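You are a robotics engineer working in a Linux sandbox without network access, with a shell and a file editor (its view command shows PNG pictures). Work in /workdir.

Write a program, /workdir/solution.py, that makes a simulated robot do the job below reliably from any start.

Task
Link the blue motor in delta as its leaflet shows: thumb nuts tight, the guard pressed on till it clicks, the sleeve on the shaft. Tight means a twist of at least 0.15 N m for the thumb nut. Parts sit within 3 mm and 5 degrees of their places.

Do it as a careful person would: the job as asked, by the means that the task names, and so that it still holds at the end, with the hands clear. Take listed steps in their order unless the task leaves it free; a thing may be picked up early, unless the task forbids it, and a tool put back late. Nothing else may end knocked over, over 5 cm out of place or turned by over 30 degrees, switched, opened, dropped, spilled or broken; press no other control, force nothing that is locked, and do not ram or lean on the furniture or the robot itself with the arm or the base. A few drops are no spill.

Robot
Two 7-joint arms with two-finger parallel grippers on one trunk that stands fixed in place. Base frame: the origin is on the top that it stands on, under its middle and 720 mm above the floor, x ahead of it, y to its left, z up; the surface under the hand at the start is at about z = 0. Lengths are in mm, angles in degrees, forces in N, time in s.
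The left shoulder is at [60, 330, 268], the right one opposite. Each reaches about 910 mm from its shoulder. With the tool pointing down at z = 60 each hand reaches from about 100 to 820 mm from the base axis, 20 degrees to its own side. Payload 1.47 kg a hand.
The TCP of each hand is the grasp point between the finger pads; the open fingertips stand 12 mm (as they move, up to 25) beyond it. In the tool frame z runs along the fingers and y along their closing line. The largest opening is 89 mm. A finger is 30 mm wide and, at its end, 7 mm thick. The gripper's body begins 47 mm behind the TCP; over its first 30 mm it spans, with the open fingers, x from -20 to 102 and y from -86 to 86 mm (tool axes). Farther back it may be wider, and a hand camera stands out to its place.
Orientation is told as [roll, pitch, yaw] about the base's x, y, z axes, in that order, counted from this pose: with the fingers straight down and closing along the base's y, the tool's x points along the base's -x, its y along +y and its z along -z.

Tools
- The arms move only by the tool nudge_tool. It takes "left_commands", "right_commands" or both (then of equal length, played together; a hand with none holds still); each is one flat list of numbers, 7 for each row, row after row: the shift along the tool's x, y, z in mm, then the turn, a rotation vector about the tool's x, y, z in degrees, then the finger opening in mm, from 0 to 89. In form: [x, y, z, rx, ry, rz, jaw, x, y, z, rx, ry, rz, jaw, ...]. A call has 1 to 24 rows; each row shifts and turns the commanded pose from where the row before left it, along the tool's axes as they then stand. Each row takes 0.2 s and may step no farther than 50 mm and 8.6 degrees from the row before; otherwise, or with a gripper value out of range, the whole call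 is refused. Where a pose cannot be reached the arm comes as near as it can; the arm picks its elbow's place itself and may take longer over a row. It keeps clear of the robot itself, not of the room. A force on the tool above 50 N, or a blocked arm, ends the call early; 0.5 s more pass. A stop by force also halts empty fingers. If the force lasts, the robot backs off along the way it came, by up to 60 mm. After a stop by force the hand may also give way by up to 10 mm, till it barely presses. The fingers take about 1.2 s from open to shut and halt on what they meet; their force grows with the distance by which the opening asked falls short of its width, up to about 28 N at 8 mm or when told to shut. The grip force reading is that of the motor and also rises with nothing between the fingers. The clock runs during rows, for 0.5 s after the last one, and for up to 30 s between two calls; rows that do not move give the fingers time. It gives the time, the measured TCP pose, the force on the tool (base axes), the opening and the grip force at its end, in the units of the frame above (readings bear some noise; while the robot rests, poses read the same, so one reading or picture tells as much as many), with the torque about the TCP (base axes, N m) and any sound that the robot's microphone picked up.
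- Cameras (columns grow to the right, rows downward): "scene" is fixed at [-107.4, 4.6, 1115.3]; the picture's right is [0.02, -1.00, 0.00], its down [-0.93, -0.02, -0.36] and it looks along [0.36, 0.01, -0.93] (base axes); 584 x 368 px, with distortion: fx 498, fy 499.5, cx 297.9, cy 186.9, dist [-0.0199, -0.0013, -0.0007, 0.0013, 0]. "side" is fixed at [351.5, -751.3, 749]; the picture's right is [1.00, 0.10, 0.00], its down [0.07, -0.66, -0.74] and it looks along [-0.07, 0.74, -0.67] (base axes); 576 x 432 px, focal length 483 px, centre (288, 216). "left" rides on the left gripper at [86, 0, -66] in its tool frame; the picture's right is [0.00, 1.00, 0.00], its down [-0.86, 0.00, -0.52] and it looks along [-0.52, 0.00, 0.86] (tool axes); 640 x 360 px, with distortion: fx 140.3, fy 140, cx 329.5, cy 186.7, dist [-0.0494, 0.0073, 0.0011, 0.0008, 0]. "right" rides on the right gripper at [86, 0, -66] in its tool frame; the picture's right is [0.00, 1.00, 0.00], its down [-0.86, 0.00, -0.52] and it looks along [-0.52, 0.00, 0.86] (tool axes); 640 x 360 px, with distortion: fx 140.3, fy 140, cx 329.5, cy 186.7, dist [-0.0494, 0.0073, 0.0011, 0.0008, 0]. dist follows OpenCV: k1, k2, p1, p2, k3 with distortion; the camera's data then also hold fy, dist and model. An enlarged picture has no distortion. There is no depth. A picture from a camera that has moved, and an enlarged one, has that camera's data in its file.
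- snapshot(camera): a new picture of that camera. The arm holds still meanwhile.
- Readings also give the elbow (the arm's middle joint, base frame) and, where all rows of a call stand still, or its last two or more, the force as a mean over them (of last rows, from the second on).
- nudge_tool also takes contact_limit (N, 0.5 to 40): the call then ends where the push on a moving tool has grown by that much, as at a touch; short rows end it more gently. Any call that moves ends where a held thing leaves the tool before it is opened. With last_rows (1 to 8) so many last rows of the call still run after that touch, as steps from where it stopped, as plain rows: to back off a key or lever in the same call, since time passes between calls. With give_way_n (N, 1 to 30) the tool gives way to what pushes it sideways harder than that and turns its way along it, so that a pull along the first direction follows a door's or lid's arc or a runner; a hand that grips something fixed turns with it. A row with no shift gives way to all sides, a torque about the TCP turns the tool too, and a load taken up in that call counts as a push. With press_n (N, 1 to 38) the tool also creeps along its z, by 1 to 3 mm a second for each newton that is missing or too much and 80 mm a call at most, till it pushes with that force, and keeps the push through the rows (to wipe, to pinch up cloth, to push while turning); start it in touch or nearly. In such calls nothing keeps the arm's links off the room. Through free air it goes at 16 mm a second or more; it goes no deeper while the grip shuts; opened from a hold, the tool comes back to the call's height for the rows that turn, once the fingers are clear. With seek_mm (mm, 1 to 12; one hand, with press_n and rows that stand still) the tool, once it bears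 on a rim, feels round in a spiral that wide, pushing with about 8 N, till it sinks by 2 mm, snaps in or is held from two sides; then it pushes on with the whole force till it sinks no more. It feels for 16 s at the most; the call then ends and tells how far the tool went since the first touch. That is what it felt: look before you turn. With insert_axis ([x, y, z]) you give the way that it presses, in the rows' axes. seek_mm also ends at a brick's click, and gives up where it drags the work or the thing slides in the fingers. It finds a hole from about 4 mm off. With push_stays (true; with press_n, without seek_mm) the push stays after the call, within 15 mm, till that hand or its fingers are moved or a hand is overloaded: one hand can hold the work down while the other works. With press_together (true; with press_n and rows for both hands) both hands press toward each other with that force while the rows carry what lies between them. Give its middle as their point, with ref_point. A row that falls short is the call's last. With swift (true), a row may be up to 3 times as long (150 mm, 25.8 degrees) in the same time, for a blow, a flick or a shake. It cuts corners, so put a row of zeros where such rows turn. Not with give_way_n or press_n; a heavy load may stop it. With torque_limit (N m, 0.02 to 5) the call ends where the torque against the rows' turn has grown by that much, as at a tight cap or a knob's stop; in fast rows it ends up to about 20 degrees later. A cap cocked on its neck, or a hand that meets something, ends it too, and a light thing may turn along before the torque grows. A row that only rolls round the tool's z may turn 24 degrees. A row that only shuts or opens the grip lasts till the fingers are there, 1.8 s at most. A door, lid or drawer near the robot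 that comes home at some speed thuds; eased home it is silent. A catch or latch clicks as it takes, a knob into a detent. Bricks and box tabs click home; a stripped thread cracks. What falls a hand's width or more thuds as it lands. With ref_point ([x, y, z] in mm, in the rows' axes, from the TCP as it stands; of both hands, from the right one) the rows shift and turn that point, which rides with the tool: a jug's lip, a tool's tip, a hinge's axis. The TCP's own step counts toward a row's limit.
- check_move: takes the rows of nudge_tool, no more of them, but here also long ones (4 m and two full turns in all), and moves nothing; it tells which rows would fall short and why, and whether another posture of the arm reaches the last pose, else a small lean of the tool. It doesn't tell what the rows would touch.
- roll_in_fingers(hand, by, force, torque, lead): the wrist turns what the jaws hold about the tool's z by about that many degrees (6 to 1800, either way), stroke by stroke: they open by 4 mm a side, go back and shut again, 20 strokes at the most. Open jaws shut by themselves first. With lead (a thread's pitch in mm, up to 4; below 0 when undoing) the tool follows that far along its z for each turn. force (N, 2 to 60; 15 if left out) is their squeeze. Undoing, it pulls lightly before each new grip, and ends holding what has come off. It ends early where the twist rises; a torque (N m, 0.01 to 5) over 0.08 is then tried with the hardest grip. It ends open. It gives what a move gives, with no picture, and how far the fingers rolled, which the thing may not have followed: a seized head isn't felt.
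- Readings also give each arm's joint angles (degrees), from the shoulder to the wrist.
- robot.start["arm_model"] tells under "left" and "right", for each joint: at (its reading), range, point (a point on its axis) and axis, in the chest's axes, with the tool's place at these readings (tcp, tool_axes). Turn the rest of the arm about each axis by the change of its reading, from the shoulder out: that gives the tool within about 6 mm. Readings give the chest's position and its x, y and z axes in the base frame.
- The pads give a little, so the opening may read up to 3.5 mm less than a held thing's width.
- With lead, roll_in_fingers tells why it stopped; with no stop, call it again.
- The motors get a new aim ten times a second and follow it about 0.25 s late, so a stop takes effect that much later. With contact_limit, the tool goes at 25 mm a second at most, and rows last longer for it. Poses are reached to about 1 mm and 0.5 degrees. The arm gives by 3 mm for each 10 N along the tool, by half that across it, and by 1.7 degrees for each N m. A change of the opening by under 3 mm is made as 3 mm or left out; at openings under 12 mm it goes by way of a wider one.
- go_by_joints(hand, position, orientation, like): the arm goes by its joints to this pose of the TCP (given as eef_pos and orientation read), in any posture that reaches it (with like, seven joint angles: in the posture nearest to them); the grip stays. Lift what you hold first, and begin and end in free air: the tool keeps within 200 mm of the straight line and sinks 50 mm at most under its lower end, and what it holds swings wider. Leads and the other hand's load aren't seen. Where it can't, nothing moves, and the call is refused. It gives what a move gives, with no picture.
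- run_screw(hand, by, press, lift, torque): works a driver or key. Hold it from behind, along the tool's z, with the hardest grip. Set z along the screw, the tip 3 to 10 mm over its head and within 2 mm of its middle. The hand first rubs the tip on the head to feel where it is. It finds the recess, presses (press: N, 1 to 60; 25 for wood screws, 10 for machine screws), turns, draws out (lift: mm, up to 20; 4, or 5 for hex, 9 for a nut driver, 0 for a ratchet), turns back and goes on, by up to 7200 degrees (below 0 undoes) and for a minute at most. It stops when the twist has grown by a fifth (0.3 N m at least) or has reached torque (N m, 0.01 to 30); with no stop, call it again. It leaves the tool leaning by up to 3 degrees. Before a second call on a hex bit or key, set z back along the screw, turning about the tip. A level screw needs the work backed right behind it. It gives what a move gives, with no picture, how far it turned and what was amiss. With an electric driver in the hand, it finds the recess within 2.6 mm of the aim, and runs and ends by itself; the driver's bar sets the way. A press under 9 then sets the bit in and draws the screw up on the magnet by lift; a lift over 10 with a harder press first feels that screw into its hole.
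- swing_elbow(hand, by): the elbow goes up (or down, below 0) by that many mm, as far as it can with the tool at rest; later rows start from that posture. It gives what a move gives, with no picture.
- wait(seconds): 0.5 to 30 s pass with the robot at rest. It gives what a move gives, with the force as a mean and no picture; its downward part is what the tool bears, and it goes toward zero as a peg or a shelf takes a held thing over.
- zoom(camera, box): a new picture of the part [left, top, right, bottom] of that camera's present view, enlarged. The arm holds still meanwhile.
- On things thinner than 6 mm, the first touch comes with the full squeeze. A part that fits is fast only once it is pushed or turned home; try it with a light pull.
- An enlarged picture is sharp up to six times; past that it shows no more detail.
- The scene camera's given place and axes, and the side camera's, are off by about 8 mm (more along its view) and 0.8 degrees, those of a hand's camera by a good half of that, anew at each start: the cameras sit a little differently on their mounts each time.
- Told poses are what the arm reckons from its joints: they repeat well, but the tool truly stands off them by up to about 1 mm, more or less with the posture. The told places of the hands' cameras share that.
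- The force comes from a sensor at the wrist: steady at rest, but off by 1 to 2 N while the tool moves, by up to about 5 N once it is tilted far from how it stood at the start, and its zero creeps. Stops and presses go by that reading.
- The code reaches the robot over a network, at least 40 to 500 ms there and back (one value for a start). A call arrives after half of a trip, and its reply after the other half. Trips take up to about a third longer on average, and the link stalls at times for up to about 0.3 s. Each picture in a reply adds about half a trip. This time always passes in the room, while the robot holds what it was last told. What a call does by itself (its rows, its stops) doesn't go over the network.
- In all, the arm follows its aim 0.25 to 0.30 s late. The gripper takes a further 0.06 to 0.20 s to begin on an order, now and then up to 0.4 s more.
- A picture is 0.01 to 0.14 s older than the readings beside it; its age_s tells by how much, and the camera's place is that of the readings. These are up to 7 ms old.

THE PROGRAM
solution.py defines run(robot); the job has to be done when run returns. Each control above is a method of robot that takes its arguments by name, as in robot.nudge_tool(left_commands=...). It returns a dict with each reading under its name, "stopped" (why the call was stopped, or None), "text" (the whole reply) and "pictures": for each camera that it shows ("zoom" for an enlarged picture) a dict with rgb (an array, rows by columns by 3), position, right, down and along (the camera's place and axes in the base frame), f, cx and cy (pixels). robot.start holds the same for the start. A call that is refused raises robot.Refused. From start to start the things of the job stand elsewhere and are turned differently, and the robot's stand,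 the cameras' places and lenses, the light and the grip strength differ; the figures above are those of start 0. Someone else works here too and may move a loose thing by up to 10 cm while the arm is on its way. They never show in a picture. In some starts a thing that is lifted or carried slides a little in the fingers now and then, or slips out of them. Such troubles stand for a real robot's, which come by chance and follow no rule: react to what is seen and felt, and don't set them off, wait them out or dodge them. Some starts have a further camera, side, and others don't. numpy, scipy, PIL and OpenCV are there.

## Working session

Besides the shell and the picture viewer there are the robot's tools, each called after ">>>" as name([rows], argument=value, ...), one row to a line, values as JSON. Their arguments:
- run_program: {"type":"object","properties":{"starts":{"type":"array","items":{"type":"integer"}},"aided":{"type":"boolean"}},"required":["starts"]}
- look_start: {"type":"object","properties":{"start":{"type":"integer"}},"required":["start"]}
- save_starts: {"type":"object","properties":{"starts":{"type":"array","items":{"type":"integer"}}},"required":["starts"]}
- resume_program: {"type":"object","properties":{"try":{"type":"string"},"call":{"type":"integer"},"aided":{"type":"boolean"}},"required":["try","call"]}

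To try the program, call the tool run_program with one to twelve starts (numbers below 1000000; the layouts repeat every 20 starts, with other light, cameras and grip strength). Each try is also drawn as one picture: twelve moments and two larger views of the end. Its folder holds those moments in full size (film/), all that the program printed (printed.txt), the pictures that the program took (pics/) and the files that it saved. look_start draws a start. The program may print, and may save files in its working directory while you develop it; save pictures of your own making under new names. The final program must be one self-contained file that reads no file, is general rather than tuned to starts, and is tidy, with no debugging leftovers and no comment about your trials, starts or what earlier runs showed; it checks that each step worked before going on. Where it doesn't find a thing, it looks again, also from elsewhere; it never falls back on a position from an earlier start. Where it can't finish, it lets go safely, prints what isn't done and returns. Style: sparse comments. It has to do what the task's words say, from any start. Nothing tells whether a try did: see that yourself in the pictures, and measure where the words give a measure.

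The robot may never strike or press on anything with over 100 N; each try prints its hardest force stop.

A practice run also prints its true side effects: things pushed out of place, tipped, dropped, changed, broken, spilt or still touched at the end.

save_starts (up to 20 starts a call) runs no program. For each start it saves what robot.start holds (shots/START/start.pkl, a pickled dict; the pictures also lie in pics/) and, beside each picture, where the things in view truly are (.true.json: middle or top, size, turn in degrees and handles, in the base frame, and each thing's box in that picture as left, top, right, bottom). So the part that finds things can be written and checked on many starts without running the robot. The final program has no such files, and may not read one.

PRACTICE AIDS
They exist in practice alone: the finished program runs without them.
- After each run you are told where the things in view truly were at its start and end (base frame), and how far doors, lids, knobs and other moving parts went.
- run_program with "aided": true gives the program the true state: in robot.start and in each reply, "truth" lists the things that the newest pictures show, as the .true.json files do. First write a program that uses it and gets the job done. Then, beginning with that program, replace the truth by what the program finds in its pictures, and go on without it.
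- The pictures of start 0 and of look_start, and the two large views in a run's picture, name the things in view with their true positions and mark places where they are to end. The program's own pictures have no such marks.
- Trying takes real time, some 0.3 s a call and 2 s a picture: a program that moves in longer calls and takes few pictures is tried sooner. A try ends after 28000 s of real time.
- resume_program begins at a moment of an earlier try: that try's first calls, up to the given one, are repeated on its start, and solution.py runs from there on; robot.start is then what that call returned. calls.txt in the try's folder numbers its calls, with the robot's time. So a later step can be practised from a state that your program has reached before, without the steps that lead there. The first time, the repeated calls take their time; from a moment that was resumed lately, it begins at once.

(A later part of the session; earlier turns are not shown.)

```bash
cd /workdir; cat src/c_fit.py
```

```text
# ---------------------------------------------------------------- shapes

class Solid:
    """A convex piece of a model, or a flat mark that shows toward `facing`."""

    def __init__(self, points, tone=None, facing=None, hole=False):
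        self.points, self.tone = np.array(points, float), tone
        self.facing, self.hole = facing, hole
        self.planes = None
        if facing is None:
            self.planes = np.unique(ConvexHull(self.points).equations.round(5), axis=0)

    def moved(self, pose):
        facing = None if self.facing is None else pose[:3, :3] @ self.facing
        return Solid(apply(pose, self.points), self.tone, facing, self.hole)

    def distance(self, points):
        return (points @ self.planes[:, :3].T + self.planes[:, 3]).max(-1)

    def entry(self, eye, rays, grow=0.0):
        """The share of each ray at which it enters the solid, infinite if it misses."""
        slopes = rays @ self.planes[:, :3].T
        slopes[np.abs(slopes) < 1e-9] = 1e-9
        cuts = (grow - self.planes[:, :3] @ eye - self.planes[:, 3]) / slopes
        first = np.where(slopes < 0, cuts, -np.inf).max(1)
        return np.where(first < np.where(slopes > 0, cuts, np.inf).min(1), first, np.inf)


def block(low, high, bevel=0.0):
    """The corners of a box, its edges rounded off by the bevel."""
    points = []
    for signs in itertools.product((-1, 1), repeat=3):
        corner = np.where(np.array(signs) > 0, high, low) - bevel * np.array(signs)
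        for way in ((1, 0, 0), (0, 1, 0), (0, 0, 1), (1, 1, 0), (1, 0, 1), (0, 1, 1)):
            points.append(corner + bevel * np.multiply(signs, way) / norm(way))
    return np.unique(points, axis=0)


def lathe(profile, x=0.0, y=0.0, sides=20):
    """The points of a turned body about z, from (radius, height) pairs."""
    return [(x + r * np.cos(a), y + r * np.sin(a), z) for r, z in profile
            for a in np.arange(sides) * 2 * np.pi / sides]


PLATE_Z, BOARD, TABLE = 155.4, -146.0, -155.4
STUDS = [(x, y) for y in (-40, 0, 40) for x in (20, -20)]
PLATE = [Solid(block((-42.9, -59.9, -4.6), (42.9, 59.9, 0), 1.5), 'cream')] + [
    Solid(lathe([(2.7, 0.3), (2.7, 11), (1.7, 12)], x, y), 'brass') for x, y in STUDS]
SHAFT_TIP = shift(0, -129.8, -79) @ turn(X, 90) @ turn(Z, 90)
MOTOR_REAR = (0, 116, -79)
SHAFT = [Solid(lathe([(7, -29), (7, -0.6), (6.4, 0)]), 'steel')]
LINK = [Solid(block((-7.9, -7.3, 1.7), (7.9, 7.3, 10.8), 1.5), 'blue'),
        Solid(block((-27.7, -6.9, 0), (27.7, 6.9, 1.7)), 'brass')] + [
    Solid(lathe([(3.1, 0.85)], x), 'brass', way, True) for x in (-20, 20) for way in (Z, -Z)]
NUT = [Solid(lathe([(10.3, 11), (10.3, 23)], sides=24), 'black'),
       Solid(lathe([(7.3, 0), (7.3, 11)]), 'brass'),
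       Solid(lathe([(3.15, 23)]), 'bore', Z), Solid(lathe([(3, 0)]), 'bore', -Z)]
SLEEVE = [Solid(lathe([(10.9, 0), (10.9, 30.8), (9.4, 32.7)]), 'yellow'),
          Solid(lathe([(7, 0)]), 'bore', -Z)]
GUARD = [Solid(lathe([(10.4, 36), (12.7, 56)]), 'black'),
         Solid(block((-46.5, -63.5, 0), (46.5, 63.5, 36)), 'grey'),
         Solid(block((-46.5, -63.5, 36), (46.5, 63.5, 36)), 'grey', Z)]
SHEET = block((0, -210, 0), (190, 210, 0))
SHEET[:, 2] = SHEET[:, 0] * 265 / 190
LEAFLET = [Solid(SHEET, 'cream', Z - X)]


def fingertip(opening):
    return np.interp(opening, (40, 89), (25, 12))


def fingers(opening):
    tip = fingertip(opening)
    pad = block((-15, opening / 2, tip - 55), (15, opening / 2 + 7, tip))
    back = block((-9, opening / 2, tip - 70), (9, opening / 2 + 14, tip - 9))
    return [Solid(part * (1, side, 1)) for part in (pad, back) for side in (-1, 1)]


# ---------------------------------------------------------------- fitting shapes to pictures

# How the log of red, green and blue changes from a tone out to its surroundings.
CONTRAST = {'black': (0.6, 0.5, 0.4), 'bore': (0.5, 0.5, 0.5), 'blue': (0.9, 0.2, -0.8),
            'brass': (-0.45, -0.45, 0.9), 'yellow': (-0.45, -0.55, 1.0), 'grey': (1.0, 0, -1.0),
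            'cream': (-0.9, -0.4, 0), 'steel': (0.5, 0, -0.5)}
FREE = (20, 20, 20, 30, 30, 30)
SWELL = 1.0


def blockers_of(view, scene):
    blockers = list(scene)
    if view.arm:
        blockers.append((fingers(view.jaw), view.tool))
    return blockers


def blocked(points, view, blockers):
    hidden = np.zeros(len(points), bool)
    for solids, pose in blockers:
        eye, local = apply(inv(pose), view.pose[:3, 3]), apply(inv(pose), points)
        for solid in solids:
            if solid.planes is not None:
                hidden |= solid.entry(eye, local - eye, 0.8) < 1
    return hidden


def outline(model, pose, view, blockers):
    """Visible points on the model's outlines, their outward normals in the picture, their solids."""
    to_camera = inv(view.pose) @ pose
    eye = inv(to_camera)[:3, 3]
    points, normals, pieces = [], [], []
    for number, solid in enumerate(model):
        if solid.facing is not None and (eye - solid.points[0]) @ solid.facing < 0:
            continue
        uv = view.pixels(apply(to_camera, solid.points))
        a = cv2.convexHull(uv.astype(np.float32), returnPoints=False).ravel()
        b = np.roll(a, -1)
        sides = uv[b] - uv[a]
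        lengths = norm(sides, axis=1) + 1e-9
        ends = np.cumsum(lengths)
        count = int(np.clip(ends[-1] / 4, 6, 150))
        along = (np.arange(count) + 0.5) * ends[-1] / count
        k = np.searchsorted(ends, along)
        share = ((ends[k] - along) / lengths[k])[:, None]
        points.append(share * solid.points[a[k]] + (1 - share) * solid.points[b[k]])
        normals.append(sides[k, ::-1] * (1, -1) / lengths[k, None] * (-1 if solid.hole else 1))
        pieces.append([number] * count)
    points, normals, pieces = (np.concatenate(a) for a in (points, normals, pieces))
    seen = view.shows(view.pixels(apply(to_camera, points)), 4)
    seen &= ~blocked(apply(pose, points), view, blockers)
    for solid in model:
        if solid.planes is not None:
            seen &= solid.entry(eye, points - eye, -0.8 if len(model) == 1 else -0.25) > 0.99
    return points[seen], normals[seen], pieces[seen]


def contrasts_of(model, pieces):
    return np.array([CONTRAST[solid.tone] for solid in model])[pieces]


def find_edges(view, uv, normals, contrasts, reach):
    """How far along each normal the likeliest edge lies, in pixels, and its strength."""
    step = max(0.7, reach / 12)
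    count = int(reach / step) + 3
    offsets = np.arange(-count, count + 1) * step
    lines = uv[:, None] + offsets[:, None] * normals[:, None]
    aside = normals[:, None, ::-1] * (1.3, -1.3)
    colours = (view.sample(lines - aside) + view.sample(lines) + view.sample(lines + aside)) / 3
    slopes = (colours[:, 2:] - colours[:, :-2]) / (2 * min(step, 1.5))
    level = ndimage.uniform_filter1d(colours, max(3, int(6 / step) | 1), 1)[:, 1:-1]
    slopes /= level + 12
    strength = np.maximum((slopes * contrasts[:, None]).sum(-1), 0) + 0.35 * norm(slopes, axis=-1)
    offsets = offsets[1:-1]
    peak = (strength[:, 1:-1] >= strength[:, 2:]) & (strength[:, 1:-1] >= strength[:, :-2])
    near = np.exp(-(offsets[1:-1] / reach) ** 2)
    rows, best = np.arange(len(uv)), (strength[:, 1:-1] * peak * near).argmax(1) + 1
    before, top, after = (strength[rows, best + k] for k in (-1, 0, 1))
    fine = np.clip(0.5 * (before - after) / (before - 2 * top + after - 1e-9), -0.5, 0.5)
    return offsets[best] + fine * step, top * peak[rows, best - 1]


def match(model, pose, view, blockers, reach):
    """Outline points with the edge found for each: points, normals, solids, misses, trust."""
    points, normals, pieces = outline(model, pose, view, blockers)
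    if len(points) == 0:
        return points, normals, pieces, np.zeros(0), np.zeros(0)
    misses, strength = find_edges(view, view.project(apply(pose, points)), normals,
                                  contrasts_of(model, pieces), reach)
    return points, normals, pieces, misses, np.clip((strength - 0.015) / 0.035, 0, 1)


def fit(model, pose, views, leeway=FREE, reaches=(4, 2, 1, 0.5), axes=np.eye(3), scene=(),
        expected=None):
    """Moves the model onto the edges in the views.

    leeway gives the likely shift (mm) and turn (degrees) from the expected pose, about the axes;
    reaches the distances (mm) at which edges are looked for, round by round. Blur makes things
    look fatter or thinner, so each solid's outline may also swell a little.
    """
    heart = np.concatenate([solid.points for solid in model]).mean(0)
    expected = pose if expected is None else expected
    blockers = [blockers_of(view, scene) for view in views]
    spread = np.r_[leeway, [SWELL] * len(model)] + 1e-3
    for reach in reaches:
        centre, slopes, misses, trusts = apply(pose, heart), [], [], []
        for view, hiding in zip(views, blockers):
            pixels = max(2.0, reach * view.scale(centre))
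            points, normals, pieces, miss, trust = match(model, pose, view, hiding, pixels)
            points = apply(pose, points)
            local = apply(inv(view.pose), points)
            pull = normals * view.focal / local[:, 2:]
            pull = np.c_[pull, -(pull * local[:, :2]).sum(1) / local[:, 2]] @ view.pose[:3, :3].T
            slopes.append(np.c_[pull @ axes, np.radians(np.cross(points - centre, pull)) @ axes,
                                np.eye(len(model))[pieces]] / pixels)
            misses.append(miss / pixels)
            trusts.append(trust)
        slopes, misses, trusts = (np.concatenate(a) for a in (slopes, misses, trusts))
        moved = np.r_[(centre - apply(expected, heart)) @ axes, rotvec(pose @ inv(expected)) @ axes,
                      np.zeros(len(model))]
        step, stiff = 0 * spread, 0.5 / spread ** 2 / max(reach, 0.5) ** 2
        for width in (0.7, 0.4, 0.3):
            weighted = slopes.T * trusts / (1 + ((misses - slopes @ step) / width) ** 2) ** 2
            step = np.linalg.solve(weighted @ slopes + np.diag(stiff),
                                   weighted @ misses - stiff * moved)
        pose = frame(centre + axes @ step[:3]) @ turn(axes @ step[3:6]) @ frame(-centre) @ pose
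    return pose


def support(model, pose, view, scene=()):
    """The share of the model's visible outline that has an edge under it."""
    *_, misses, trust = match(model, pose, view, blockers_of(view, scene), 3.0)
    return (trust / (1 + (misses / 1.3) ** 4)).sum() / (len(trust) + 3)


def slide(model, pose, view, radius, level=False, scene=(), count=3):
    """The best few poses, with scores, from shifting the model about in the picture."""
    points, normals, pieces = outline(model, pose, view, blockers_of(view, scene))
    if len(points) < 10:
        return [(0.0, pose)]
    every = len(points) // 120 + 1
    points, normals = apply(pose, points[::every]), normals[::every]
    contrasts = contrasts_of(model, pieces[::every])
    centre = points.mean(0)
    scale, cells = view.scale(centre), int(np.clip(radius * 1.1, 6, 16))
    step = radius * scale / cells
    shifts = np.stack(np.meshgrid(*[np.arange(-cells, cells + 1) * step] * 2), -1)
    uv = view.project(points)[:, None] + shifts.reshape(-1, 2)
    across = max(0.8 * step, 1.5) * normals[:, None]
    change = np.log((view.sample(uv + across) + 12) / (view.sample(uv - across) + 12))
    score = np.clip((change * contrasts[:, None]).sum(-1), -0.15, 0.3).mean(0) / 0.3
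    if model[0].tone in ('black', 'blue', 'yellow'):
        heart = model[0].points.mean(0)
        inner = view.project(apply(pose, heart + 0.7 * (model[0].points[::3] - heart)))
        inner = view.sample(inner[:, None] + shifts.reshape(-1, 2))
        score += 0.3 * has_tone(model[0].tone, inner).mean(0)
    score = score.reshape(shifts.shape[:2])
    peaks = np.argwhere(score == ndimage.maximum_filter(score, 3))
    found = []
    for i, j in sorted(peaks, key=lambda ij: -score[tuple(ij)])[:count]:
        way = view.pose[:3, :2] @ shifts[i, j] / scale
        if level:
            way = view.at_height(view.project(centre + way), centre[2]) - centre
        found.append((score[i, j], frame(way) @ pose))
    return found


def track(model, pose, view, radius, leeway=FREE, axes=np.eye(3), scene=()):
    """The model's pose within about that radius of the one given, and its support."""
    reaches = [reach for reach in (5, 3) if reach < radius / 2] + [2, 1.5, 1, 0.5]
    found = []
    for _, guess in [(0, pose)] + slide(model, pose, view, radius, leeway[2] < 1, scene):
        guess = fit(model, guess, [view], leeway, reaches, axes, scene, pose)
        found.append((guess, support(model, guess, view, scene)))
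    return max(found, key=lambda pair: pair[1])


def adjust_mount(sightings):
    """The camera's mount and the plate's pose that explain sightings from several sides."""
    seen = [(view.tool, inv(view.pose) @ pose) for view, pose in sightings]

    def poses(x):
        return MOUNT @ frame(x[:3]) @ turn(x[3:6]), frame(x[6:9]) @ turn(Z, x[9])

    def misses(x):
        mount, plate = poses(x)
        errors = [inv(plate) @ tool @ mount @ pose for tool, pose in seen]
        return np.concatenate([x[:3] / 8, x[3:6] / 0.3] + [
            np.r_[error[:3, 3] / 0.5, rotvec(error) / 0.25] for error in errors])

    x = [0] * 6 + [*sightings[0][1][:3, 3], heading(sightings[0][1][:3, 0])]
    for loss in ('soft_l1', 'cauchy'):
        x = least_squares(misses, x, loss=loss, f_scale=2).x
    return poses(x)


# ---------------------------------------------------------------- telling the parts

def spins(step, *leans, full=360):
    return [turn(Z, yaw) @ lean for lean in leans for yaw in range(0, full, step)]


MODELS = {'link': LINK, 'nut': NUT, 'guard': GUARD, 'sleeve': SLEEVE}
ENDS = [np.eye(4), turn(X, 180)]
RESTS = {'link': spins(15, *ENDS, full=180) + spins(15, turn(X, 90)),
         'nut': ENDS + spins(30, turn(Y, 90)),
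         'guard': spins(10, np.eye(4), full=180),
         'sleeve': ENDS + spins(30, turn(Y, 90))}
LEANS = {'link': spins(20, turn(Y, 15), turn(X, 30)), 'nut': spins(45, turn(Y, 60), turn(Y, 120)),
         'guard': [], 'sleeve': []}
SPOTS = {'dark': ((-0.4, -0.4, -0.2), 6, 21, 0.14, ('nut', 'guard')),
         'blue': ((-1, 0, 1), 3, 16, 0.3, ('link',)),
         'yellow': ((0.4, 0.6, -1), 5, 23, 0.3, ('sleeve', 'nut'))}


@functools.lru_cache
def corners(kind):
    return np.concatenate([solid.points for solid in MODELS[kind]])


def middle(kind, pose):
    return apply(pose, (corners(kind).min(0) + corners(kind).max(0)) / 2)


def resting(kind, pose, floor):
    """The pose in which a part let go like that comes to lie."""
    up = pose[2, :3]
    ups = [Z * 1.2, -Z] + ([Y, -Y] if kind == 'link' else [unit(up * (1, 1, 0) + 1e-6 * X)])
    level = swing(pose[:3, :3] @ max(ups, key=lambda way: way @ up), Z) @ frame(axes=pose[:3, :3])
    over = (middle(kind, pose) - middle(kind, level)) * (1, 1, 0)
    return frame(over + (floor - apply(level, corners(kind))[:, 2].min()) * Z) @ level


def spots(view, centre, radius, pitch=1.5):
    """Dark, blue and yellow patches of a part's size, near a point and at its height."""
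    steps = np.arange(-radius - 24, radius + 24, pitch)
    grid = centre + np.stack(np.meshgrid(steps, steps, [0], indexing='ij'), -1)[:, :, 0]
    uv = view.project(grid)
    logs = np.log(view.sample(uv) + 10)
    inside = view.shows(uv, 2) & (norm(grid - centre, axis=-1) < radius)
    found = []
    for name, (weights, core, ring, least, _) in SPOTS.items():
        feature = ndimage.gaussian_filter(logs @ weights, 1.5 / pitch)
        around = [np.roll(feature, np.round(ring / pitch * np.array([np.cos(a), np.sin(a)]))
                          .astype(int), (0, 1)) for a in np.arange(16) * np.pi / 8]
        score = ndimage.gaussian_filter(feature, core / pitch / 1.4) - np.sort(around, 0)[11]
        peaks = (score == ndimage.maximum_filter(score, int(20 / pitch))) & (score > least) & inside
        found += [(score[i, j] / least, name, grid[i, j]) for i, j in np.argwhere(peaks)]
    found.sort(key=lambda spot: -spot[0])
    return [spot[1:] for spot in found
            if not blocked(spot[2][None], view, blockers_of(view, ()))[0]]


def has_tone(tone, rgb):
    red, green, blue = np.moveaxis(rgb + 4, -1, 0)
    pale = rgb.min(-1) + 12 > 0.7 * rgb.max(-1)
    golden = (blue < 0.53 * green) | (green > 0.84 * red) & (blue < 0.8 * green) & (green > 170)
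    return {'black': pale & (green < 125), 'grey': pale, 'blue': blue > 1.35 * red,
            'brass': golden, 'yellow': golden}[tone]


def agreement(model, pose, view, scene=()):
    """The share of the model's visible face that has its colour, piece by piece."""
    solids = [solid for solid in model if solid.planes is not None]
    eye, shares, counts = apply(inv(pose), view.pose[:3, 3]), [], []
    for solid in solids:
        centre = solid.points.mean(0)
        points = np.concatenate([centre + share * (solid.points - centre)
                                 for share in np.arange(0.25, 0.9, 0.15)])
        entries = np.array([other.entry(eye, points - eye, 0 if other is solid else 0.7)
                            for other in solids])
        points = apply(pose, points[entries.argmin(0) == solids.index(solid)])
        uv = view.project(points)
        uv = uv[view.shows(uv) & ~blocked(points, view, blockers_of(view, scene))]
        if len(uv):
            shares.append(has_tone(solid.tone, view.sample(uv[None])).mean())
            counts.append(len(uv) / len(solid.points) * (1 if solid is solids[0] else 0.5))
    return np.average(shares, weights=counts) if counts else 0.0


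def merit(kind, pose, view, scene=()):
    model = MODELS[kind]
    return support(model, pose, view, scene) * (0.3 + 0.7 * agreement(model, pose, view, scene))


def identify(kind, view, uv, floor, scene=()):
    """The best pose, and its merit, of such a part near that pixel, lying on that height."""
    model = MODELS[kind]
    heart = model[0].points.mean(0)
    guesses, found = [], []
    for number, lean in enumerate(RESTS[kind] + LEANS[kind]):
        height = floor + apply(lean, heart)[2] - apply(lean, corners(kind))[:, 2].min()
        pose = frame(view.at_height(uv, height)) @ lean @ frame(-heart)
        score, pose = slide(model, pose, view, 9, True, scene, 1)[0]
        guesses.append((score, pose, number >= len(RESTS[kind])))
    guesses.sort(key=lambda guess: -guess[0])
    for leaning, count in ((False, 5), (True, 3)):
        for pose in [guess[1] for guess in guesses if guess[2] == leaning][:count]:
            tilt = 15 * leaning
            pose = fit(model, pose, [view], (20, 20, 4, tilt, tilt, 30), (4, 3, 2, 1.5, 1, 1, 0.5),
                       scene=scene)
            found.append((pose, merit(kind, pose, view, scene) - 0.05 * leaning))
    return max(found, key=lambda pair: pair[1])
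```

```bash
cd /workdir; cat src/d_arm.py src/e_room.py
```

```text
# ---------------------------------------------------------------- arms

MOUNT = frame((86, 0, -66.7), np.c_[Y, [-0.856, 0, -0.517], [-0.517, 0, 0.856]])
WRIST = (0, 0, -247)
GIVE = np.array([0.15, 0.15, 0.3])
TRAVEL_Z = 280


class Arm:
    """One arm; `pose` is where its tool reads to be, `aim` where it is commanded."""

    def __init__(self, robot, name):
        self.robot, self.name = robot, name
        self.side = 1 if name == 'left' else -1
        self.shoulder = np.array([60, 330 * self.side, 268.0])
        self.mount, self.white = MOUNT, np.ones(3, np.float32)
        self.lens = View(robot.start['pictures'][name])
        self.read(robot.start)
        self.aim, self.jaw, self.rest = self.pose, self.opening, self.force
        self.adrift = self.touching = self.parked = False
        self.grasp = None

    def read(self, reply):
        def reading(key):
            return np.array(reply[f'{self.name}_{key}'], float)
        axes = Rotation.from_euler('xyz', reading('orientation'), degrees=True).as_matrix()
        self.pose = frame(reading('eef_pos'), axes @ np.diag([-1, 1, -1]))
        self.force, self.twist = reading('force'), reading('ft_torque')[2]
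        self.elbow = reading('elbow')
        self.opening, self.wound = float(reading('opening')), self.side * reading('joint angles')[6]
        self.stopped, self.heard = reply.get('stopped'), str(reply.get('heard') or '')

    def commands(self, rows):
        return {f'{self.name}_commands': [float(value) for row in rows for value in row]}

    def rows(self, way, step=48, degrees=8.4):
        rows, pose = [], self.aim
        for goal in way:
            change = inv(pose) @ goal
            count = int(max(norm(change[:3, 3]) / step, norm(rotvec(change)) / degrees) + 0.999)
            stride, spin = (goal - pose)[:3, 3] / max(count, 1), rotvec(change) / max(count, 1)
            for _ in range(count):
                rows.append([*(pose[:3, :3].T @ stride), *spin, self.jaw])
                pose = frame(stride) @ pose @ turn(spin)
        return rows or [[0] * 6 + [self.jaw]]

    def play(self, rows, **options):
        """Runs rows and keeps track of the commanded pose; false if they were cut short."""
        for first in range(0, len(rows), 24):
            chunk = rows[first:first + 24]
            self.read(self.robot.nudge_tool(**self.commands(chunk), **options))
            for row in chunk:
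                self.aim = self.aim @ frame(row[:3]) @ turn(row[3:6])
            miss = inv(self.aim) @ self.pose
            load = self.pose[:3, :3].T @ (self.force - self.rest)
            if self.stopped or 'press_n' in options:
                self.aim, self.adrift = self.pose @ frame(-GIVE * load), True
            elif norm(load) < 4 or not self.touching:
                gain = 1 if self.adrift or norm(miss[:3, 3]) > 3 else 0.3
                self.aim = self.aim @ frame(gain * miss[:3, 3]) @ turn(rotvec(miss), gain)
                self.adrift = False
            if self.stopped:
                return False
            if not self.touching:
                self.rest = self.force
        return True

    def move(self, *way, step=48, **options):
        return self.play(self.rows(way, step), **options)

    def touch(self, goal, limit=6, step=3):
        """Goes slowly and stops at a touch; true if it got there."""
        self.touching = True
        return self.move(goal, step=step, contact_limit=limit)

    def press(self, way, force, seconds=1, **options):
        self.touching = True
        axis = [float(value) for value in self.pose[:3, :3].T @ way]
        self.play([[0] * 6 + [self.jaw]] * (5 * seconds), press_n=force, insert_axis=axis, **options)

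    def ease(self):
        """Takes the push off without moving what is touched."""
        if gap(self.aim, self.pose) > 1.2:
            self.move(self.pose, step=4)

    def leave(self, *way):
        done = self.move(*way, step=20)
        self.touching, self.rest = False, self.force
        return done

    def grip(self, jaw):
        self.jaw = jaw
        return self.play([[0] * 6 + [jaw]])

    def roll(self, degrees, rate=24, sink=0.0, **options):
        count = max(1, int(abs(degrees) / rate + 0.99))
        return self.play([[0, 0, sink / count, 0, 0, degrees / count, self.jaw]] * count, **options)

    def raise_elbow(self):
        aside = unit(np.cross(apply(self.pose, WRIST) - self.shoulder, Z))
        if abs((self.elbow - self.shoulder) @ aside) > 70 or self.elbow[2] < 400:
            try:
                self.read(self.robot.swing_elbow(hand=self.name, by=300))
            except self.robot.Refused:
                return
            self.aim, self.adrift = self.pose, True

    def holds(self, width):
        return width - 5 < self.opening < width + 4

    def reaches(self, way):
        try:
            reply = self.robot.check_move(**self.commands(self.rows(way, 1000, 170)))
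        except self.robot.Refused:
            return False
        return not reply.get(f'{self.name} hand would fall short')

    def winding(self, pose):
        """The camera's bearing from the way out of the shoulder; the wrist ends near 180."""
        return wrap(bearing(pose) - heading(pose[:3, 3] - self.shoulder))

    def comfort(self, pose):
        """A rough cost of going to that pose, infinite where it is out of reach."""
        stretch = norm(apply(pose, WRIST) - self.shoulder)
        if not 185 < stretch < 730:
            return np.inf
        away = norm(rotvec(inv(self.pose) @ pose)) + gap(self.pose, pose) / 4
        beyond = max(0, -self.side * pose[1, 3] - 40)
        return (max(0, 270 - stretch) + max(0, stretch - 600) + beyond) / 150 + stretch / 3000 \
            + (self.winding(pose) / 170) ** 4 + 0.25 * away / (away + 40) + 0.2 * self.parked

    def crossing(self, goal, height):
        """A way from over the tool to over the goal, round the shoulder, in the wrist's range."""
        wound = self.wound + wrap(self.winding(self.aim) - self.wound)
        unwind = self.winding(goal) - wound
        ends = [np.array([*pose[:2, 3], max(pose[2, 3], height)]) for pose in (self.aim, goal)]
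        least = min(280, *(norm((end - self.shoulder)[:2]) for end in ends))
        leans = [rotvec(swing(-Z, pose[:3, 2])) for pose in (self.aim, goal)]
        way = []
        for t in np.linspace(0, 1, int(max(abs(unwind) / 48, norm(ends[1] - ends[0]) / 140)) + 2):
            out = ends[0] + t * (ends[1] - ends[0]) - self.shoulder
            out[:2] *= max(1, least / norm(out[:2]))
            way.append(frame(self.shoulder + out) @ turn(leans[0] + t * (leans[1] - leans[0]))
                       @ pointing_down((0, 0, 0), heading(out) + wound + t * unwind))
        return way

    def zoom(self, point, span):
        """A picture of about that many mm from top to bottom round the point."""
        local = apply(inv(self.pose @ self.mount), point)
        size = np.array(self.lens.rgb.shape[1::-1])
        half = size / np.clip(size[1] * norm(local) / self.lens.focal[1] / span, 1.5, 6) / 2
        centre = np.clip(self.lens.pixels(local), half, size - half)
        box = [int(round(edge)) for edge in (*(centre - half), *(centre + half))]
        reply = self.robot.zoom(camera=self.name, box=box)
        return View(reply['pictures']['zoom'], self, self.pose)


# ---------------------------------------------------------------- room for the hand

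MOTOR = [Solid(apply(turn(X, -90), lathe([(20, -100), (50, -91), (66, -74), (69, -60), (69, 100),
                                          (55, 112), (20, 116)], y=79, sides=16))),
         Solid(block((-48, -65, -60), (48, 65, -4))),
         Solid(block((-69, -62, BOARD), (69, 62, BOARD + 16))),
         SHAFT[0].moved(SHAFT_TIP)]
GROUND = [Solid(block((-125, -380, TABLE - 20), (135, 360, BOARD))),
          Solid(block((-900, -1200, TABLE - 300), (900, 1200, TABLE)))]
WALL = [Solid(block((350, -1200, TABLE), (450, 1200, 900)))]
BASES = [Solid(lathe([(64, 0), (64, 16), (46, 150), (46, 220)], 60, y, 12)) for y in (-330, 330)]
MAST = [Solid(lathe([(46, 0), (46, 87)], sides=12)), Solid(block((-130, -25, 87), (72, 25, 107))),
        Solid(lathe([(22, 107)], -3, sides=8) + lathe([(22, 700)], -145, sides=8))]
STAND = [Solid(np.r_[SHEET, SHEET * (1, 1, 0)] * (1, 1.05, 1))]
ANY_STAND = [Solid(STAND[0].points * (1, 4, 1))]


def lattice(*axes):
    return np.array(list(itertools.product(*axes)), float)


@functools.lru_cache
def finger_points(opening):
    half, tip = opening / 2, fingertip(opening)
    points = np.r_[lattice((-13, -6.5, 0, 6.5, 13), (half, half + 7), [tip]),
                   lattice((-15, 15), (half, half + 7), tip - np.array([2, 9, 16, 26])),
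                   lattice((-9, 0, 9), [half + 14], tip - np.array([9, 20]))]
    return np.r_[points, points * (1, -1, 1)]


@functools.lru_cache
def hand_points(opening):
    """Points on the finger links, the gripper's body, its boxes and the wrist."""
    half, tip, knuckle = opening / 2, fingertip(opening), 54 + 0.36 * opening
    parts = [lattice((-15, 15), [half + 7], [tip - 38]), lattice((-13, 13), [half + 18], [tip - 45]),
             lattice((-9, 9), [half + 32], [tip - 60]), lattice((-7, 7), [knuckle], (-43, -50)),
             lattice((-55, -40), (0, 16), (-82, -100, -120))]
    parts += [lattice([x], (0, 12), [z]) for x, z in
              ((75, -77), (95, -66), (103, -76), (111, -87), (91, -99), (60, -102))]
    for z in (-48, -65, -82, -100, -125, -150):
        back, front, side = (np.interp(z, (-150, -48), ends)
                             for ends in ((-36, -20), (37, 30), (47, 53)))
        parts.append([(x, y, z) for x, y in ((back, 0), (back, 18), (back, 36), (-15, side),
                                             (0, side), (15, side), (front - 5, 42), (front, 30),
                                             (front, 15), (front, 0))])
    points = np.concatenate(parts)
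    wrist = lathe([(52, -165), (44, -200), (44, -250), (40, -295)], sides=12)
    return np.unique(np.r_[points, points * (1, -1, 1), wrist], axis=0)


def sweep(points, poses, step=20):
    """The points at every stage of a way through the poses."""
    stages = [poses[0]]
    for start, goal in zip(poses, poses[1:]):
        spin = rotvec(inv(start) @ goal)
        for t in np.linspace(0, 1, int(max(gap(start, goal) / step, norm(spin) / 12)) + 2)[1:]:
            stages.append(frame(t * (goal - start)[:3, 3]) @ start @ turn(spin, t))
    return np.array([apply(stage, points) for stage in stages])


class Room:
    """What the hand has to keep clear of, from (solids, pose, margin) triples."""

    def __init__(self, obstacles):
        self.planes, bounds = [], []
        for solids, pose, margin in obstacles:
            for solid in solids:
                if solid.planes is not None:
                    self.planes.append(solid.planes @ inv(pose) - (0, 0, 0, margin))
                    points = apply(pose, solid.points)
                    bounds.append((points.min(0) - margin, points.max(0) + margin))
        self.low, self.high = np.array(bounds).transpose(1, 0, 2)

    def clearance(self, points, most=20.0):
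        flat = points.reshape(-1, 3)
        room, low, high = np.full(len(flat), float(most)), self.low - most, self.high + most
        for k in np.flatnonzero(((low < flat.max(0)) & (high > flat.min(0))).all(1)):
            near, planes = ((flat > low[k]) & (flat < high[k])).all(1), self.planes[k]
            room[near] = np.minimum(room[near], (flat[near] @ planes[:, :3].T + planes[:, 3]).max(1))
        return room.reshape(points.shape[:-1])

    def crowding(self, points, least=4):
        """The cost of how near each set of hand points comes to things."""
        room = self.clearance(points).min(-1)
        return np.where(room < least, np.inf, np.maximum(0, 16 - room) ** 2 / 100)

    def strain(self, arm, tool):
        """The cost of the arm's posture, infinite if its forearm would be in the way."""
        wrist, z = apply(tool, WRIST), tool[:3, 2]
        back = (arm.shoulder - wrist) * (1, 1, 0)
        joint = wrist + 76 * unit(back - z * (back @ z) + 1e-3 * Z)
        forearm = joint + np.outer((0, 0.2, 0.4), arm.shoulder + 250 * Z - joint)
        return arm.comfort(tool) if self.clearance(forearm, 70).min() > 60 else np.inf

    def passage(self, way, opening, least=4):
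        """The cost of taking the hand along that way."""
        if self.clearance(sweep(finger_points(opening), way, 8), 3).min() < 0.3:
            return np.inf
        return self.crowding(sweep(hand_points(opening), way), least).max()


# ---------------------------------------------------------------- ways to hold a part

class Hold:
    """Two faces to close on: their normal, their distance, and points midway between them."""

    def __init__(self, axis, width, patch, depth, price=0.0, seats=True, avoid=()):
        self.axis, self.width, self.patch, self.depth = axis, width, patch, depth
        self.price, self.seats, self.avoid = price, seats, avoid
        self.opening = round(width + 10)


def across(yaw):
    return apply(turn(Z, yaw), Y)


def round_holds(width, low, high, depth):
    patch = lattice([0], [0], np.linspace(low, high, 9))
    return [Hold(across(yaw), width, patch, depth) for yaw in range(0, 180, 15)]


FACE = lattice(np.linspace(-6, 6, 5), [0], np.linspace(4, 9.5, 4))
HOLDS = {
    'link': [Hold(Y, 14.8, FACE, 4.2)]
    + [Hold(across(yaw), width, apply(turn(Z, yaw), FACE), 3.7, price, False, LINK[1:2])
       for yaw, width, price in ((90, 16, 0), (20, 18.5, 1), (45, 20.5, 1), (70, 19, 1),
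                                 (-20, 18.5, 1), (-45, 20.5, 1), (-70, 19, 1))]
    + [Hold(X, 56, lattice([0], np.linspace(-6, 6, 9), [0.85]), 5, 1, False)],
    'nut': round_holds(20.5, 12, 22, 6)
    + [Hold(Z, 23, np.array(lathe([(5, 11.5)], sides=8)), 6, 0.3, False)],
    'sleeve': round_holds(21.8, 16, 30, 5)
    + [Hold(Z, 32.7, np.array(lathe([(5, 16.3)], sides=8)), 6, 0.3, False)],
    'guard': round_holds(25.7, 47, 56, 10.5)}
# The angles from upright at which a part may be let go: the work left then, and the longest drop.
RELEASES = {'link': {0: (1, 5), 20: (1.4, 4), 40: (1.9, 3), 90: (4, 2)},
            'nut': {0: (1, 2), 90: (3.5, 8), 180: (7, 1)},
            'sleeve': {90: (1, 2), 0: (3, 1), 180: (3, 1)},
            'guard': {0: (1, 2)}}
STEEPEST = {'link': 37, 'nut': 42, 'sleeve': 27, 'guard': 8}
SYMMETRY = {'link': 180, 'nut': 30, 'sleeve': 15, 'guard': 180}


class Part:
    def __init__(self, kind, pose):
        self.kind, self.model, self.failures = kind, MODELS[kind], 0
        self.put(pose)

    def put(self, pose):
        if self.kind in ('nut', 'sleeve'):
            pose = pose @ turn(Z, heading(pose[2, :2]))
        self.pose, self.centre = pose, middle(self.kind, pose)
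        self.tilt = angle(pose[:3, 2], Z)


class Grasp:
    """A tool pose round a part; `held` is the part's pose in the tool once the jaws are shut."""

    def __init__(self, arm, part, hold, tool):
        self.arm, self.part, self.kind, self.hold, self.tool = arm, part, part.kind, hold, tool
        self.hover = frame(60 * unit(Z - tool[:3, 2])) @ tool
        self.found = inv(tool) @ part.pose
        axis, centre = self.found[:3, :3] @ hold.axis, apply(self.found, hold.patch.mean(0))
        self.held = frame(centre * (1, 0, 1)) @ swing(axis, Y * np.sign(axis[1])) \
            @ frame(-centre) @ self.found


def hand_axes(part, hold):
    """Ways to turn the tool to the hold, each as (cost, axes before the lean, lean)."""
    true = part.pose[:3, :3] @ hold.axis
    if abs(true[2]) > (0.6 if part.kind == 'link' or part.tilt < 45 else 0.3):
        return
    for skew in (0, -10, 10, -20, 20) if part.kind != 'guard' else (0,):
        y = apply(turn(unit(np.cross(true, Z)), skew), true)
        z = unit(y * y[2] - Z)
        axes = np.c_[np.cross(y, z), y, z]
        square = heading(-part.pose[:3, 2] @ axes[:, ::-2])
        leans = [0, -12, 12, -24, 24, -35, 35, -45, 45, -52, 52, -58, 58]
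        for lean, way in itertools.product(leans + [square] * bool(2 < abs(square) < 55), (1, -1)):
            cost = hold.price + (skew / 10) ** 2 + abs(y[2]) + abs(lean) / 45
            yield cost, axes * (way, way, 1), lean * way


def place_pads(part, hold, axes, room):
    """The tool pose with these axes that covers the hold best, and its cost."""
    tip, centre = fingertip(hold.width), apply(part.pose, hold.patch.mean(0))
    hand = hand_points(hold.opening) @ axes.T
    if room.clearance(centre - (tip - hold.depth) * axes[:, 2] + hand, 0).min() < -9:
        return None, np.inf
    offsets = lattice((0, -4, 4, -8, 8, -12, 12), [0], tip - hold.depth + np.arange(-1.5, 4, 1.5))
    origins = (centre - offsets @ axes.T)[:, None]
    patch = (apply(part.pose, hold.patch) - origins) @ axes
    cover = np.clip(np.minimum(14.5 - np.abs(patch[..., 0]), tip - patch[..., 2]) / 2.5, 0, 1).mean(1)
    pads = origins + np.r_[finger_points(hold.opening), finger_points(hold.width + 2)] @ axes.T
    spare = room.clearance(pads, 3).min(1)
    for solid in hold.avoid:
        spare = np.minimum(spare, solid.distance(apply(inv(part.pose), pads)).min(1) + 0.3)
    costs = 3 * (1 - cover) + 0.25 * np.maximum(0, 2.4 - spare) + 0.02 * np.abs(offsets[:, 0]) \
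        + 0.05 * np.abs(offsets[:, 2] - tip + hold.depth)
    costs[(spare < 0.9) | (cover < 0.45)] = np.inf
    left = costs < np.inf
    if left.any():
        costs[left] += room.crowding(origins[left] + hand)
    return frame(origins[costs.argmin(), 0], axes), costs.min()


def releases(grasp):
    """Ways to let the part go on a floor at z = 0, cheapest first, as (cost, tool pose)."""
    down = pointing_down((0, 0, 0), 0)
    axes = (down @ grasp.held)[:3, :3]
    aside = Y if grasp.kind == 'link' else unit((axes[2] + 0.2 * axes[0]) * (1, 1, 0) + 1e-6 * X)
    found = []
    for tilt, (left, drop) in RELEASES[grasp.kind].items():
        for signed in np.radians(sorted({tilt, wrap(-tilt)})):
            tool = swing(axes @ (Z * np.cos(signed) + aside * np.sin(signed)), Z) @ down
            tool = shift(z=-apply(tool @ grasp.held, corners(grasp.kind))[:, 2].min()) @ tool
            lift = max(0, 1 - apply(tool, finger_points(grasp.hold.opening))[:, 2].min())
            body = apply(tool, hand_points(grasp.hold.opening))[:, 2].min() + lift
            if tool[2, 2] < -0.48 and lift <= drop and body > 8:
                found.append((left + 0.15 * lift + 0.3 * (1 + tool[2, 2]), shift(z=lift) @ tool))
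    return sorted(found, key=lambda way: way[0])


def seatings(grasp, seat, room, least=3):
    """Tool poses that bring the held part to its seat, cheapest first, as (cost, tool pose)."""
    found = []
    if not grasp.hold.seats or grasp.kind == 'sleeve' and grasp.arm.side > 0:
        return found
    for yaw in range(0, 360, SYMMETRY[grasp.kind]):
        tool = seat @ turn(Z, yaw) @ inv(grasp.held)
        lean = angle(tool[:3, 2], -Z)
        if lean < STEEPEST[grasp.kind]:
            way = [tool, frame(30 * seat[:3, 2]) @ tool]
            cost = room.strain(grasp.arm, tool) + lean / 90 + 3 * abs(tool[2, 1]) \
                + room.passage(way, round(grasp.hold.width + 6), least) / 2
            found += [(cost, tool)] * bool(cost < np.inf)
    return sorted(found, key=lambda way: way[0])


def pusher(point, way, lean):
    """The tool pose at which the shut fingertips push that way on the point."""
    return pointing_down(point, heading(-way)) @ turn(Y, -lean) @ shift(14, 0, -24)


def grasps(arms, parts, seat, room_for):
    """All workable grasps of these parts, cheapest first; each is worked out only in its turn."""
    queue, count = [], itertools.count()

    def later(cost, step, *arguments):
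        if cost < np.inf:
            heapq.heappush(queue, (cost, next(count), step, arguments))

    def turn_hand(cost, part):
        room = room_for(part)
        for hold in HOLDS[part.kind]:
            for extra, axes, lean in hand_axes(part, hold):
                later(cost + extra, set_pads, part, hold, axes, lean, room)

    def set_pads(cost, part, hold, axes, lean, room):
        tool, extra = place_pads(part, hold, axes @ turn(Y, lean)[:3, :3], room)
        for arm in arms * bool(extra < np.inf):
            later(cost + extra + room.strain(arm, tool), foresee,
                  Grasp(arm, part, hold, tool), room)

    def foresee(cost, grasp, room):
        way = [grasp.tool, grasp.hover, shift(z=100) @ grasp.hover]
        cost += room.passage(way, grasp.hold.opening) / 2
        if cost < np.inf:
            ways = seatings(grasp, seat, room, 8) + [(left + 2, 0) for left, _ in releases(grasp)]
            later(cost + min((way[0] for way in ways), default=np.inf), None, grasp)

    for rank, part in enumerate(parts):
        later(0.5 * rank + 2 * part.failures, turn_hand, part)
    while queue:
        cost, _, step, arguments = heapq.heappop(queue)
        if step:
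            step(cost, *arguments)
        else:
            yield cost, arguments[0]
```

```bash
cd /workdir; cat src/f_bench.py
```

```text
# ---------------------------------------------------------------- moving and looking

class Unfinished(Exception):
    pass


# Looks at the plate that calibrate a hand's camera: bearing, pitch, roll and distance.
CALIBRATION = ((110, 0, 0, 120), (50, 25, 0, 90), (0, -20, 0, 85), (-50, 0, 20, 85),
               (-110, 0, 0, 70))
# Places to look down from, in the motor's frame; the first six cover the board.
LOOKOUTS = [(0, 320), (0, -320), (-135, 90), (135, 90), (-135, -130), (135, -130)] \
    + list(itertools.product((-200, 40, 250), (-540, -330, 330, 540))) + [(-250, 60)]


class Bench:
    """What is known of the things on the bench, and the arms' moves and looks among them."""

    def __init__(self, robot):
        self.robot = robot
        self.arms = [Arm(robot, 'left'), Arm(robot, 'right')]
        self.parts, self.assembly, self.overviews = [], list(PLATE), []
        self.wanted = set(MODELS)
        self.set_motor((300, 0, PLATE_Z))

    def set_motor(self, position):
        self.motor = frame(position)
        self.leaflet = (ANY_STAND, self.motor @ shift(172, 0, TABLE), 4)

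    def fixtures(self):
        return [(BASES, np.eye(4), 22), (MAST, np.eye(4), 3), (MOTOR + WALL, self.motor, 0),
                self.leaflet]

    def loose(self, but=None):
        return [(part.model, part.pose, 1) for part in self.parts if part is not but]

    def room(self, but=None):
        cradle = 4.2 if but and but.kind == 'sleeve' else 0
        return Room(self.fixtures() + self.loose(but)
                    + [(self.assembly, self.motor, 0), (GROUND, self.motor, cradle)])

    def go(self, arm, goal, then=()):
        """Takes the tool there by the lowest clear way; false if it did not arrive."""
        for other in self.arms:
            if other is not arm and not other.parked:
                self.park(other)
        return self.travel(arm, goal, then)

    def travel(self, arm, goal, then=(), heights=(0, 130, 225, TRAVEL_Z)):
        room, opening = self.room(), round(max(arm.opening, arm.jaw))
        points = np.r_[hand_points(opening), finger_points(opening)]
        if arm.grasp:
            points = np.r_[points, apply(arm.grasp.held, corners(arm.grasp.kind))]
        if gap(arm.aim, goal) < 12 and norm(rotvec(inv(arm.aim) @ goal)) < 10:
            return arm.reaches([goal, *then]) and arm.move(goal)
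        arm.raise_elbow()
        for height in heights:
            way = arm.crossing(goal, height)
            if height < TRAVEL_Z and room.clearance(sweep(points, way), 30).min() < 25:
                continue
            if not arm.reaches([*way, goal, *then]):
                continue
            drops = np.linspace(0, gap(way[-1], goal), 25)
            near = room.clearance(apply(way[-1], points) - drops[:, None, None] * Z).min(1) < 16
            arm.parked = False
            if not near.any():
                return arm.move(*way, goal)
            above = shift(z=-drops[max(0, near.argmax() - 1)]) @ way[-1]
            if not arm.move(*way, above):
                return False
            if arm.move(goal, contact_limit=8):
                return True
            arm.leave(above)
            return False
        return False

    def park(self, arm):
        rest = pointing_down((150, 600 * arm.side, TRAVEL_Z + 10), 20 * arm.side)
        if not self.travel(arm, rest, heights=(TRAVEL_Z, 225, 130)):
            self.travel(arm, pointing_down((330, 250 * arm.side, TRAVEL_Z), 0))
            self.travel(arm, rest, heights=[TRAVEL_Z])
        arm.raise_elbow()
        arm.parked = True

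    def nearest_arms(self, point):
        return sorted(self.arms, key=lambda arm: abs(norm((point - arm.shoulder)[:2]) - 380))

    def get_ready(self):
        """Finds the motor, calibrates both cameras on its plate and surveys the board."""
        place = find_plate([View(picture) for picture in self.robot.start['pictures'].values()])
        for arm in self.arms:
            arm.move(frame((*arm.aim[:2, 3], TRAVEL_Z + 10), arm.aim[:3, :3]))
        for arm, lookout in zip(self.arms, LOOKOUTS):
            for attempt in range(4):
                if place is not None and self.calibrate(arm, place):
                    break
                place = self.seek_motor(attempt)
            else:
                raise Unfinished('the motor was not found')
            place = self.motor[:3, 3]
            self.look_from(lookout, [arm])

    def seek_motor(self, attempt):
        arm = self.arms[attempt % 2]
        self.set_motor((350, 0, PLATE_Z))
        self.go(arm, pointing_down((250, (100 + 60 * attempt) * arm.side, 300), 90 * arm.side))
        views = [View(self.robot.snapshot(camera=arm.name)['pictures'][arm.name])]
        self.park(arm)
        return find_plate(views + [View(self.robot.snapshot(camera='scene')['pictures']['scene'])])

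    def calibrate(self, arm, place):
        if not self.overviews:
            self.set_motor(place)
        views, out = [], heading(place - arm.shoulder)
        for yaw, pitch, roll, distance in CALIBRATION[::arm.side]:
            if self.go(arm, pointing_down(place, out - yaw) @ turn(Y, pitch) @ turn(X, roll)
                       @ shift(-25, 0, -distance)):
                views.append(arm.zoom(place, 1.1 * (distance + 90)))
        plate, sightings = frame(place), []
        for radius in (30, 8):
            found = [(view, *track(PLATE, plate, view, radius)) for view in views]
            sightings = [(view, pose) for view, pose, share in found if share > 0.6]
            if len(sightings) < 2:
                return False
            arm.mount, plate = adjust_mount(sightings)
        if len(sightings) < 3:
            return False
        self.motor = plate
        face = apply(plate, [lattice((-8, 0, 8), range(-50, 51, 5), [0])])
        cream = np.median([view.sample(view.project(face)) for view, _ in sightings], (0, 1, 2))
        tint = arm.white * cream / (1, 0.9, 0.76)
        arm.white = np.float32(tint / tint.mean())
        return True

    def find_leaflet(self):
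        scene, found = [(MOTOR, self.motor)], []
        for y in range(-200, 201, 25):
            pose = fit(LEAFLET, self.motor @ shift(172, y, TABLE), self.overviews,
                       (30, 30, 0, 0, 0, 8), (20, 14, 10, 6, 4, 2, 2), scene=scene)
            found.append((np.mean([support(LEAFLET, pose, view, scene)
                                   for view in self.overviews]), pose))
        share, pose = max(found, key=lambda pair: pair[0])
        if share > 0.35:
            self.leaflet = (STAND, pose, 4)

    def look_from(self, lookout, arms=None):
        point = apply(self.motor, (*lookout, BOARD + 10))
        x, y = np.clip(point[0], 170, self.motor[0, 3] + 170), np.clip(point[1], -640, 640)
        for arm in arms or self.nearest_arms(point):
            arm.jaw = 89
            tool = pointing_down((x, y - 86 * arm.side, TRAVEL_Z + 5), 90 * arm.side)
            tool[0, 3] += 130 * (norm((tool[:3, 3] - arm.shoulder)[:2]) < 200)
            if self.go(arm, tool):
                centre = point - 60 * arm.side * Y
                view = arm.zoom(centre, 440)
                if len(self.overviews) < 2:
                    self.overviews.append(view)
                    self.find_leaflet()
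                self.notice(view, centre, 300)
                return

    def search(self, wanted, lookouts):
        """Looks from place to place till the wanted numbers of parts are known."""
        for lookout in [*lookouts, None]:
            if all(sum(part.kind == kind and part.failures < 4 for part in self.parts) >= count
                   for kind, count in wanted.items()):
                return True
            if lookout is not None:
                self.look_from(lookout)
        return False

    def notice(self, view, centre, radius):
        """Takes a closer look at each unexplained spot of the view and notes what it is."""
        for name, point in spots(view, centre, radius)[:25]:
            under = view.at_height(view.project(point), point[2] - 12)
            known = [(solids, pose) for solids, pose, _ in self.loose()]
            known.append((self.assembly[len(PLATE):], self.motor))
            fixed = [(solids, pose) for solids, pose, _ in self.fixtures()]
            kinds = [kind for kind in SPOTS[name][-1] if kind in self.wanted]
            if not kinds or blocked(point[None], view, fixed)[0] \
                    or blocked(under[None], view, known)[0]:
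                continue
            close = view.arm.zoom(point, 150)
            found = [(kind, *self.examine(kind, close, point)) for kind in kinds]
            kind, pose, worth = max(found, key=lambda entry: entry[2])
            if worth > 0.48 and all(norm(middle(kind, pose) - part.centre) > 14
                                    for part in self.parts):
                self.parts.append(Part(kind, pose))

    def floors(self, point):
        """The heights on which a part near that point may lie."""
        local = apply(inv(self.motor), point)
        edge = min(local[0] + 125, 135 - local[0], local[1] + 380, 360 - local[1])
        if local[2] > -30:
            heights = [0, 11]
        else:
            heights = [BOARD] * bool(edge > -30) + [TABLE] * bool(edge < 30)
        return self.motor[2, 3] + np.array(heights)

    def examine(self, kind, view, point, guess=None):
        """The pose and merit of such a part near that point, set down on what bears it."""
        scene, floors = [(MOTOR, self.motor), (self.assembly, self.motor)], self.floors(point)
        found = [identify(kind, view, view.project(point), floor, scene) for floor in floors]
        if guess is not None:
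            pose, _ = track(MODELS[kind], guess, view, 10, scene=scene)
            found.append((pose, merit(kind, pose, view, scene) - 0.05))
        pose, worth = max(found, key=lambda pair: pair[1])
        gaps = floors - apply(pose, corners(kind))[:, 2].min()
        rise, ray = gaps[np.abs(gaps).argmin()], middle(kind, pose) - view.pose[:3, 3]
        if abs(rise) < (4.7 if point[2] < 100 else 0):
            pose = frame(ray * rise / ray[2]) @ pose
        return pose, worth

    def recheck(self, arm, part):
        """Measures the part from close by; if it has gone, looks round and returns false."""
        heart = apply(part.pose, part.model[0].points.mean(0))
        view = arm.zoom(part.centre, 210 if part.kind == 'guard' else 90)
        pose, worth = self.examine(part.kind, view, heart, part.pose)
        if worth > 0.5:
            part.put(pose)
            return True
        self.parts.remove(part)
        self.go(arm, shift(z=max(0, 200 - arm.aim[2, 3])) @ arm.aim)
        self.notice(arm.zoom(part.centre, 330), part.centre, 170)
        for other in self.parts:
            other.failures += (part.failures + 1) * (norm(other.centre - part.centre) < 14)
        return False

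    def sight_motor(self, arm):
        """Measures the plate anew, which has some play; false if it does not show."""
        scene = [(arm.grasp.part.model, arm.pose @ arm.grasp.held)] if arm.grasp else []
        view = arm.zoom(self.motor[:3, 3], 165)
        for radius in (5, 25):
            pose, share = track(self.assembly, self.motor, view, radius, (9, 9, 2, 0, 0, 4),
                                scene=scene)
            if share > 0.55:
                self.motor = pose
                return True
        return False

    def look_at_plate(self, arms):
        for arm in arms:
            place = apply(self.motor, (0, 0, 95))
            for yaw in (0, 60, -60):
                tool = pointing_down(place, heading(place - arm.shoulder) + yaw) @ shift(-30)
                if self.go(arm, tool) and self.sight_motor(arm):
                    return arm
        raise Unfinished('the terminal plate does not show')

    def sight_held(self, arm):
        """Measures how the part lies in the fingers; false if they no longer hold it."""
        grasp = arm.grasp
        if arm.opening < 9:
            return False
        view = arm.zoom(middle(grasp.kind, arm.pose @ grasp.held),
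                        210 if grasp.kind == 'guard' else 75)
        model, axes = grasp.part.model, arm.pose[:3, :3]
        grip = apply(grasp.held, grasp.hold.patch.mean(0))
        leeway = (6, 0.3, 6, 1, 10, 8 if grasp.kind == 'guard' or not grasp.hold.seats else 1)
        guesses = [grasp.held] + [frame(grip) @ turn(Y, pitch) @ frame(-grip) @ grasp.held
                                  for pitch in (-12, 12, -28, 28)] + [grasp.found]
        best = 0.5
        for guess in guesses:
            pose, share = track(model, arm.pose @ guess, view, 9, leeway, axes)
            if share > best:
                best, grasp.held = share + 0.03, inv(arm.pose) @ pose
            if best > 0.83:
                break
        return True
```

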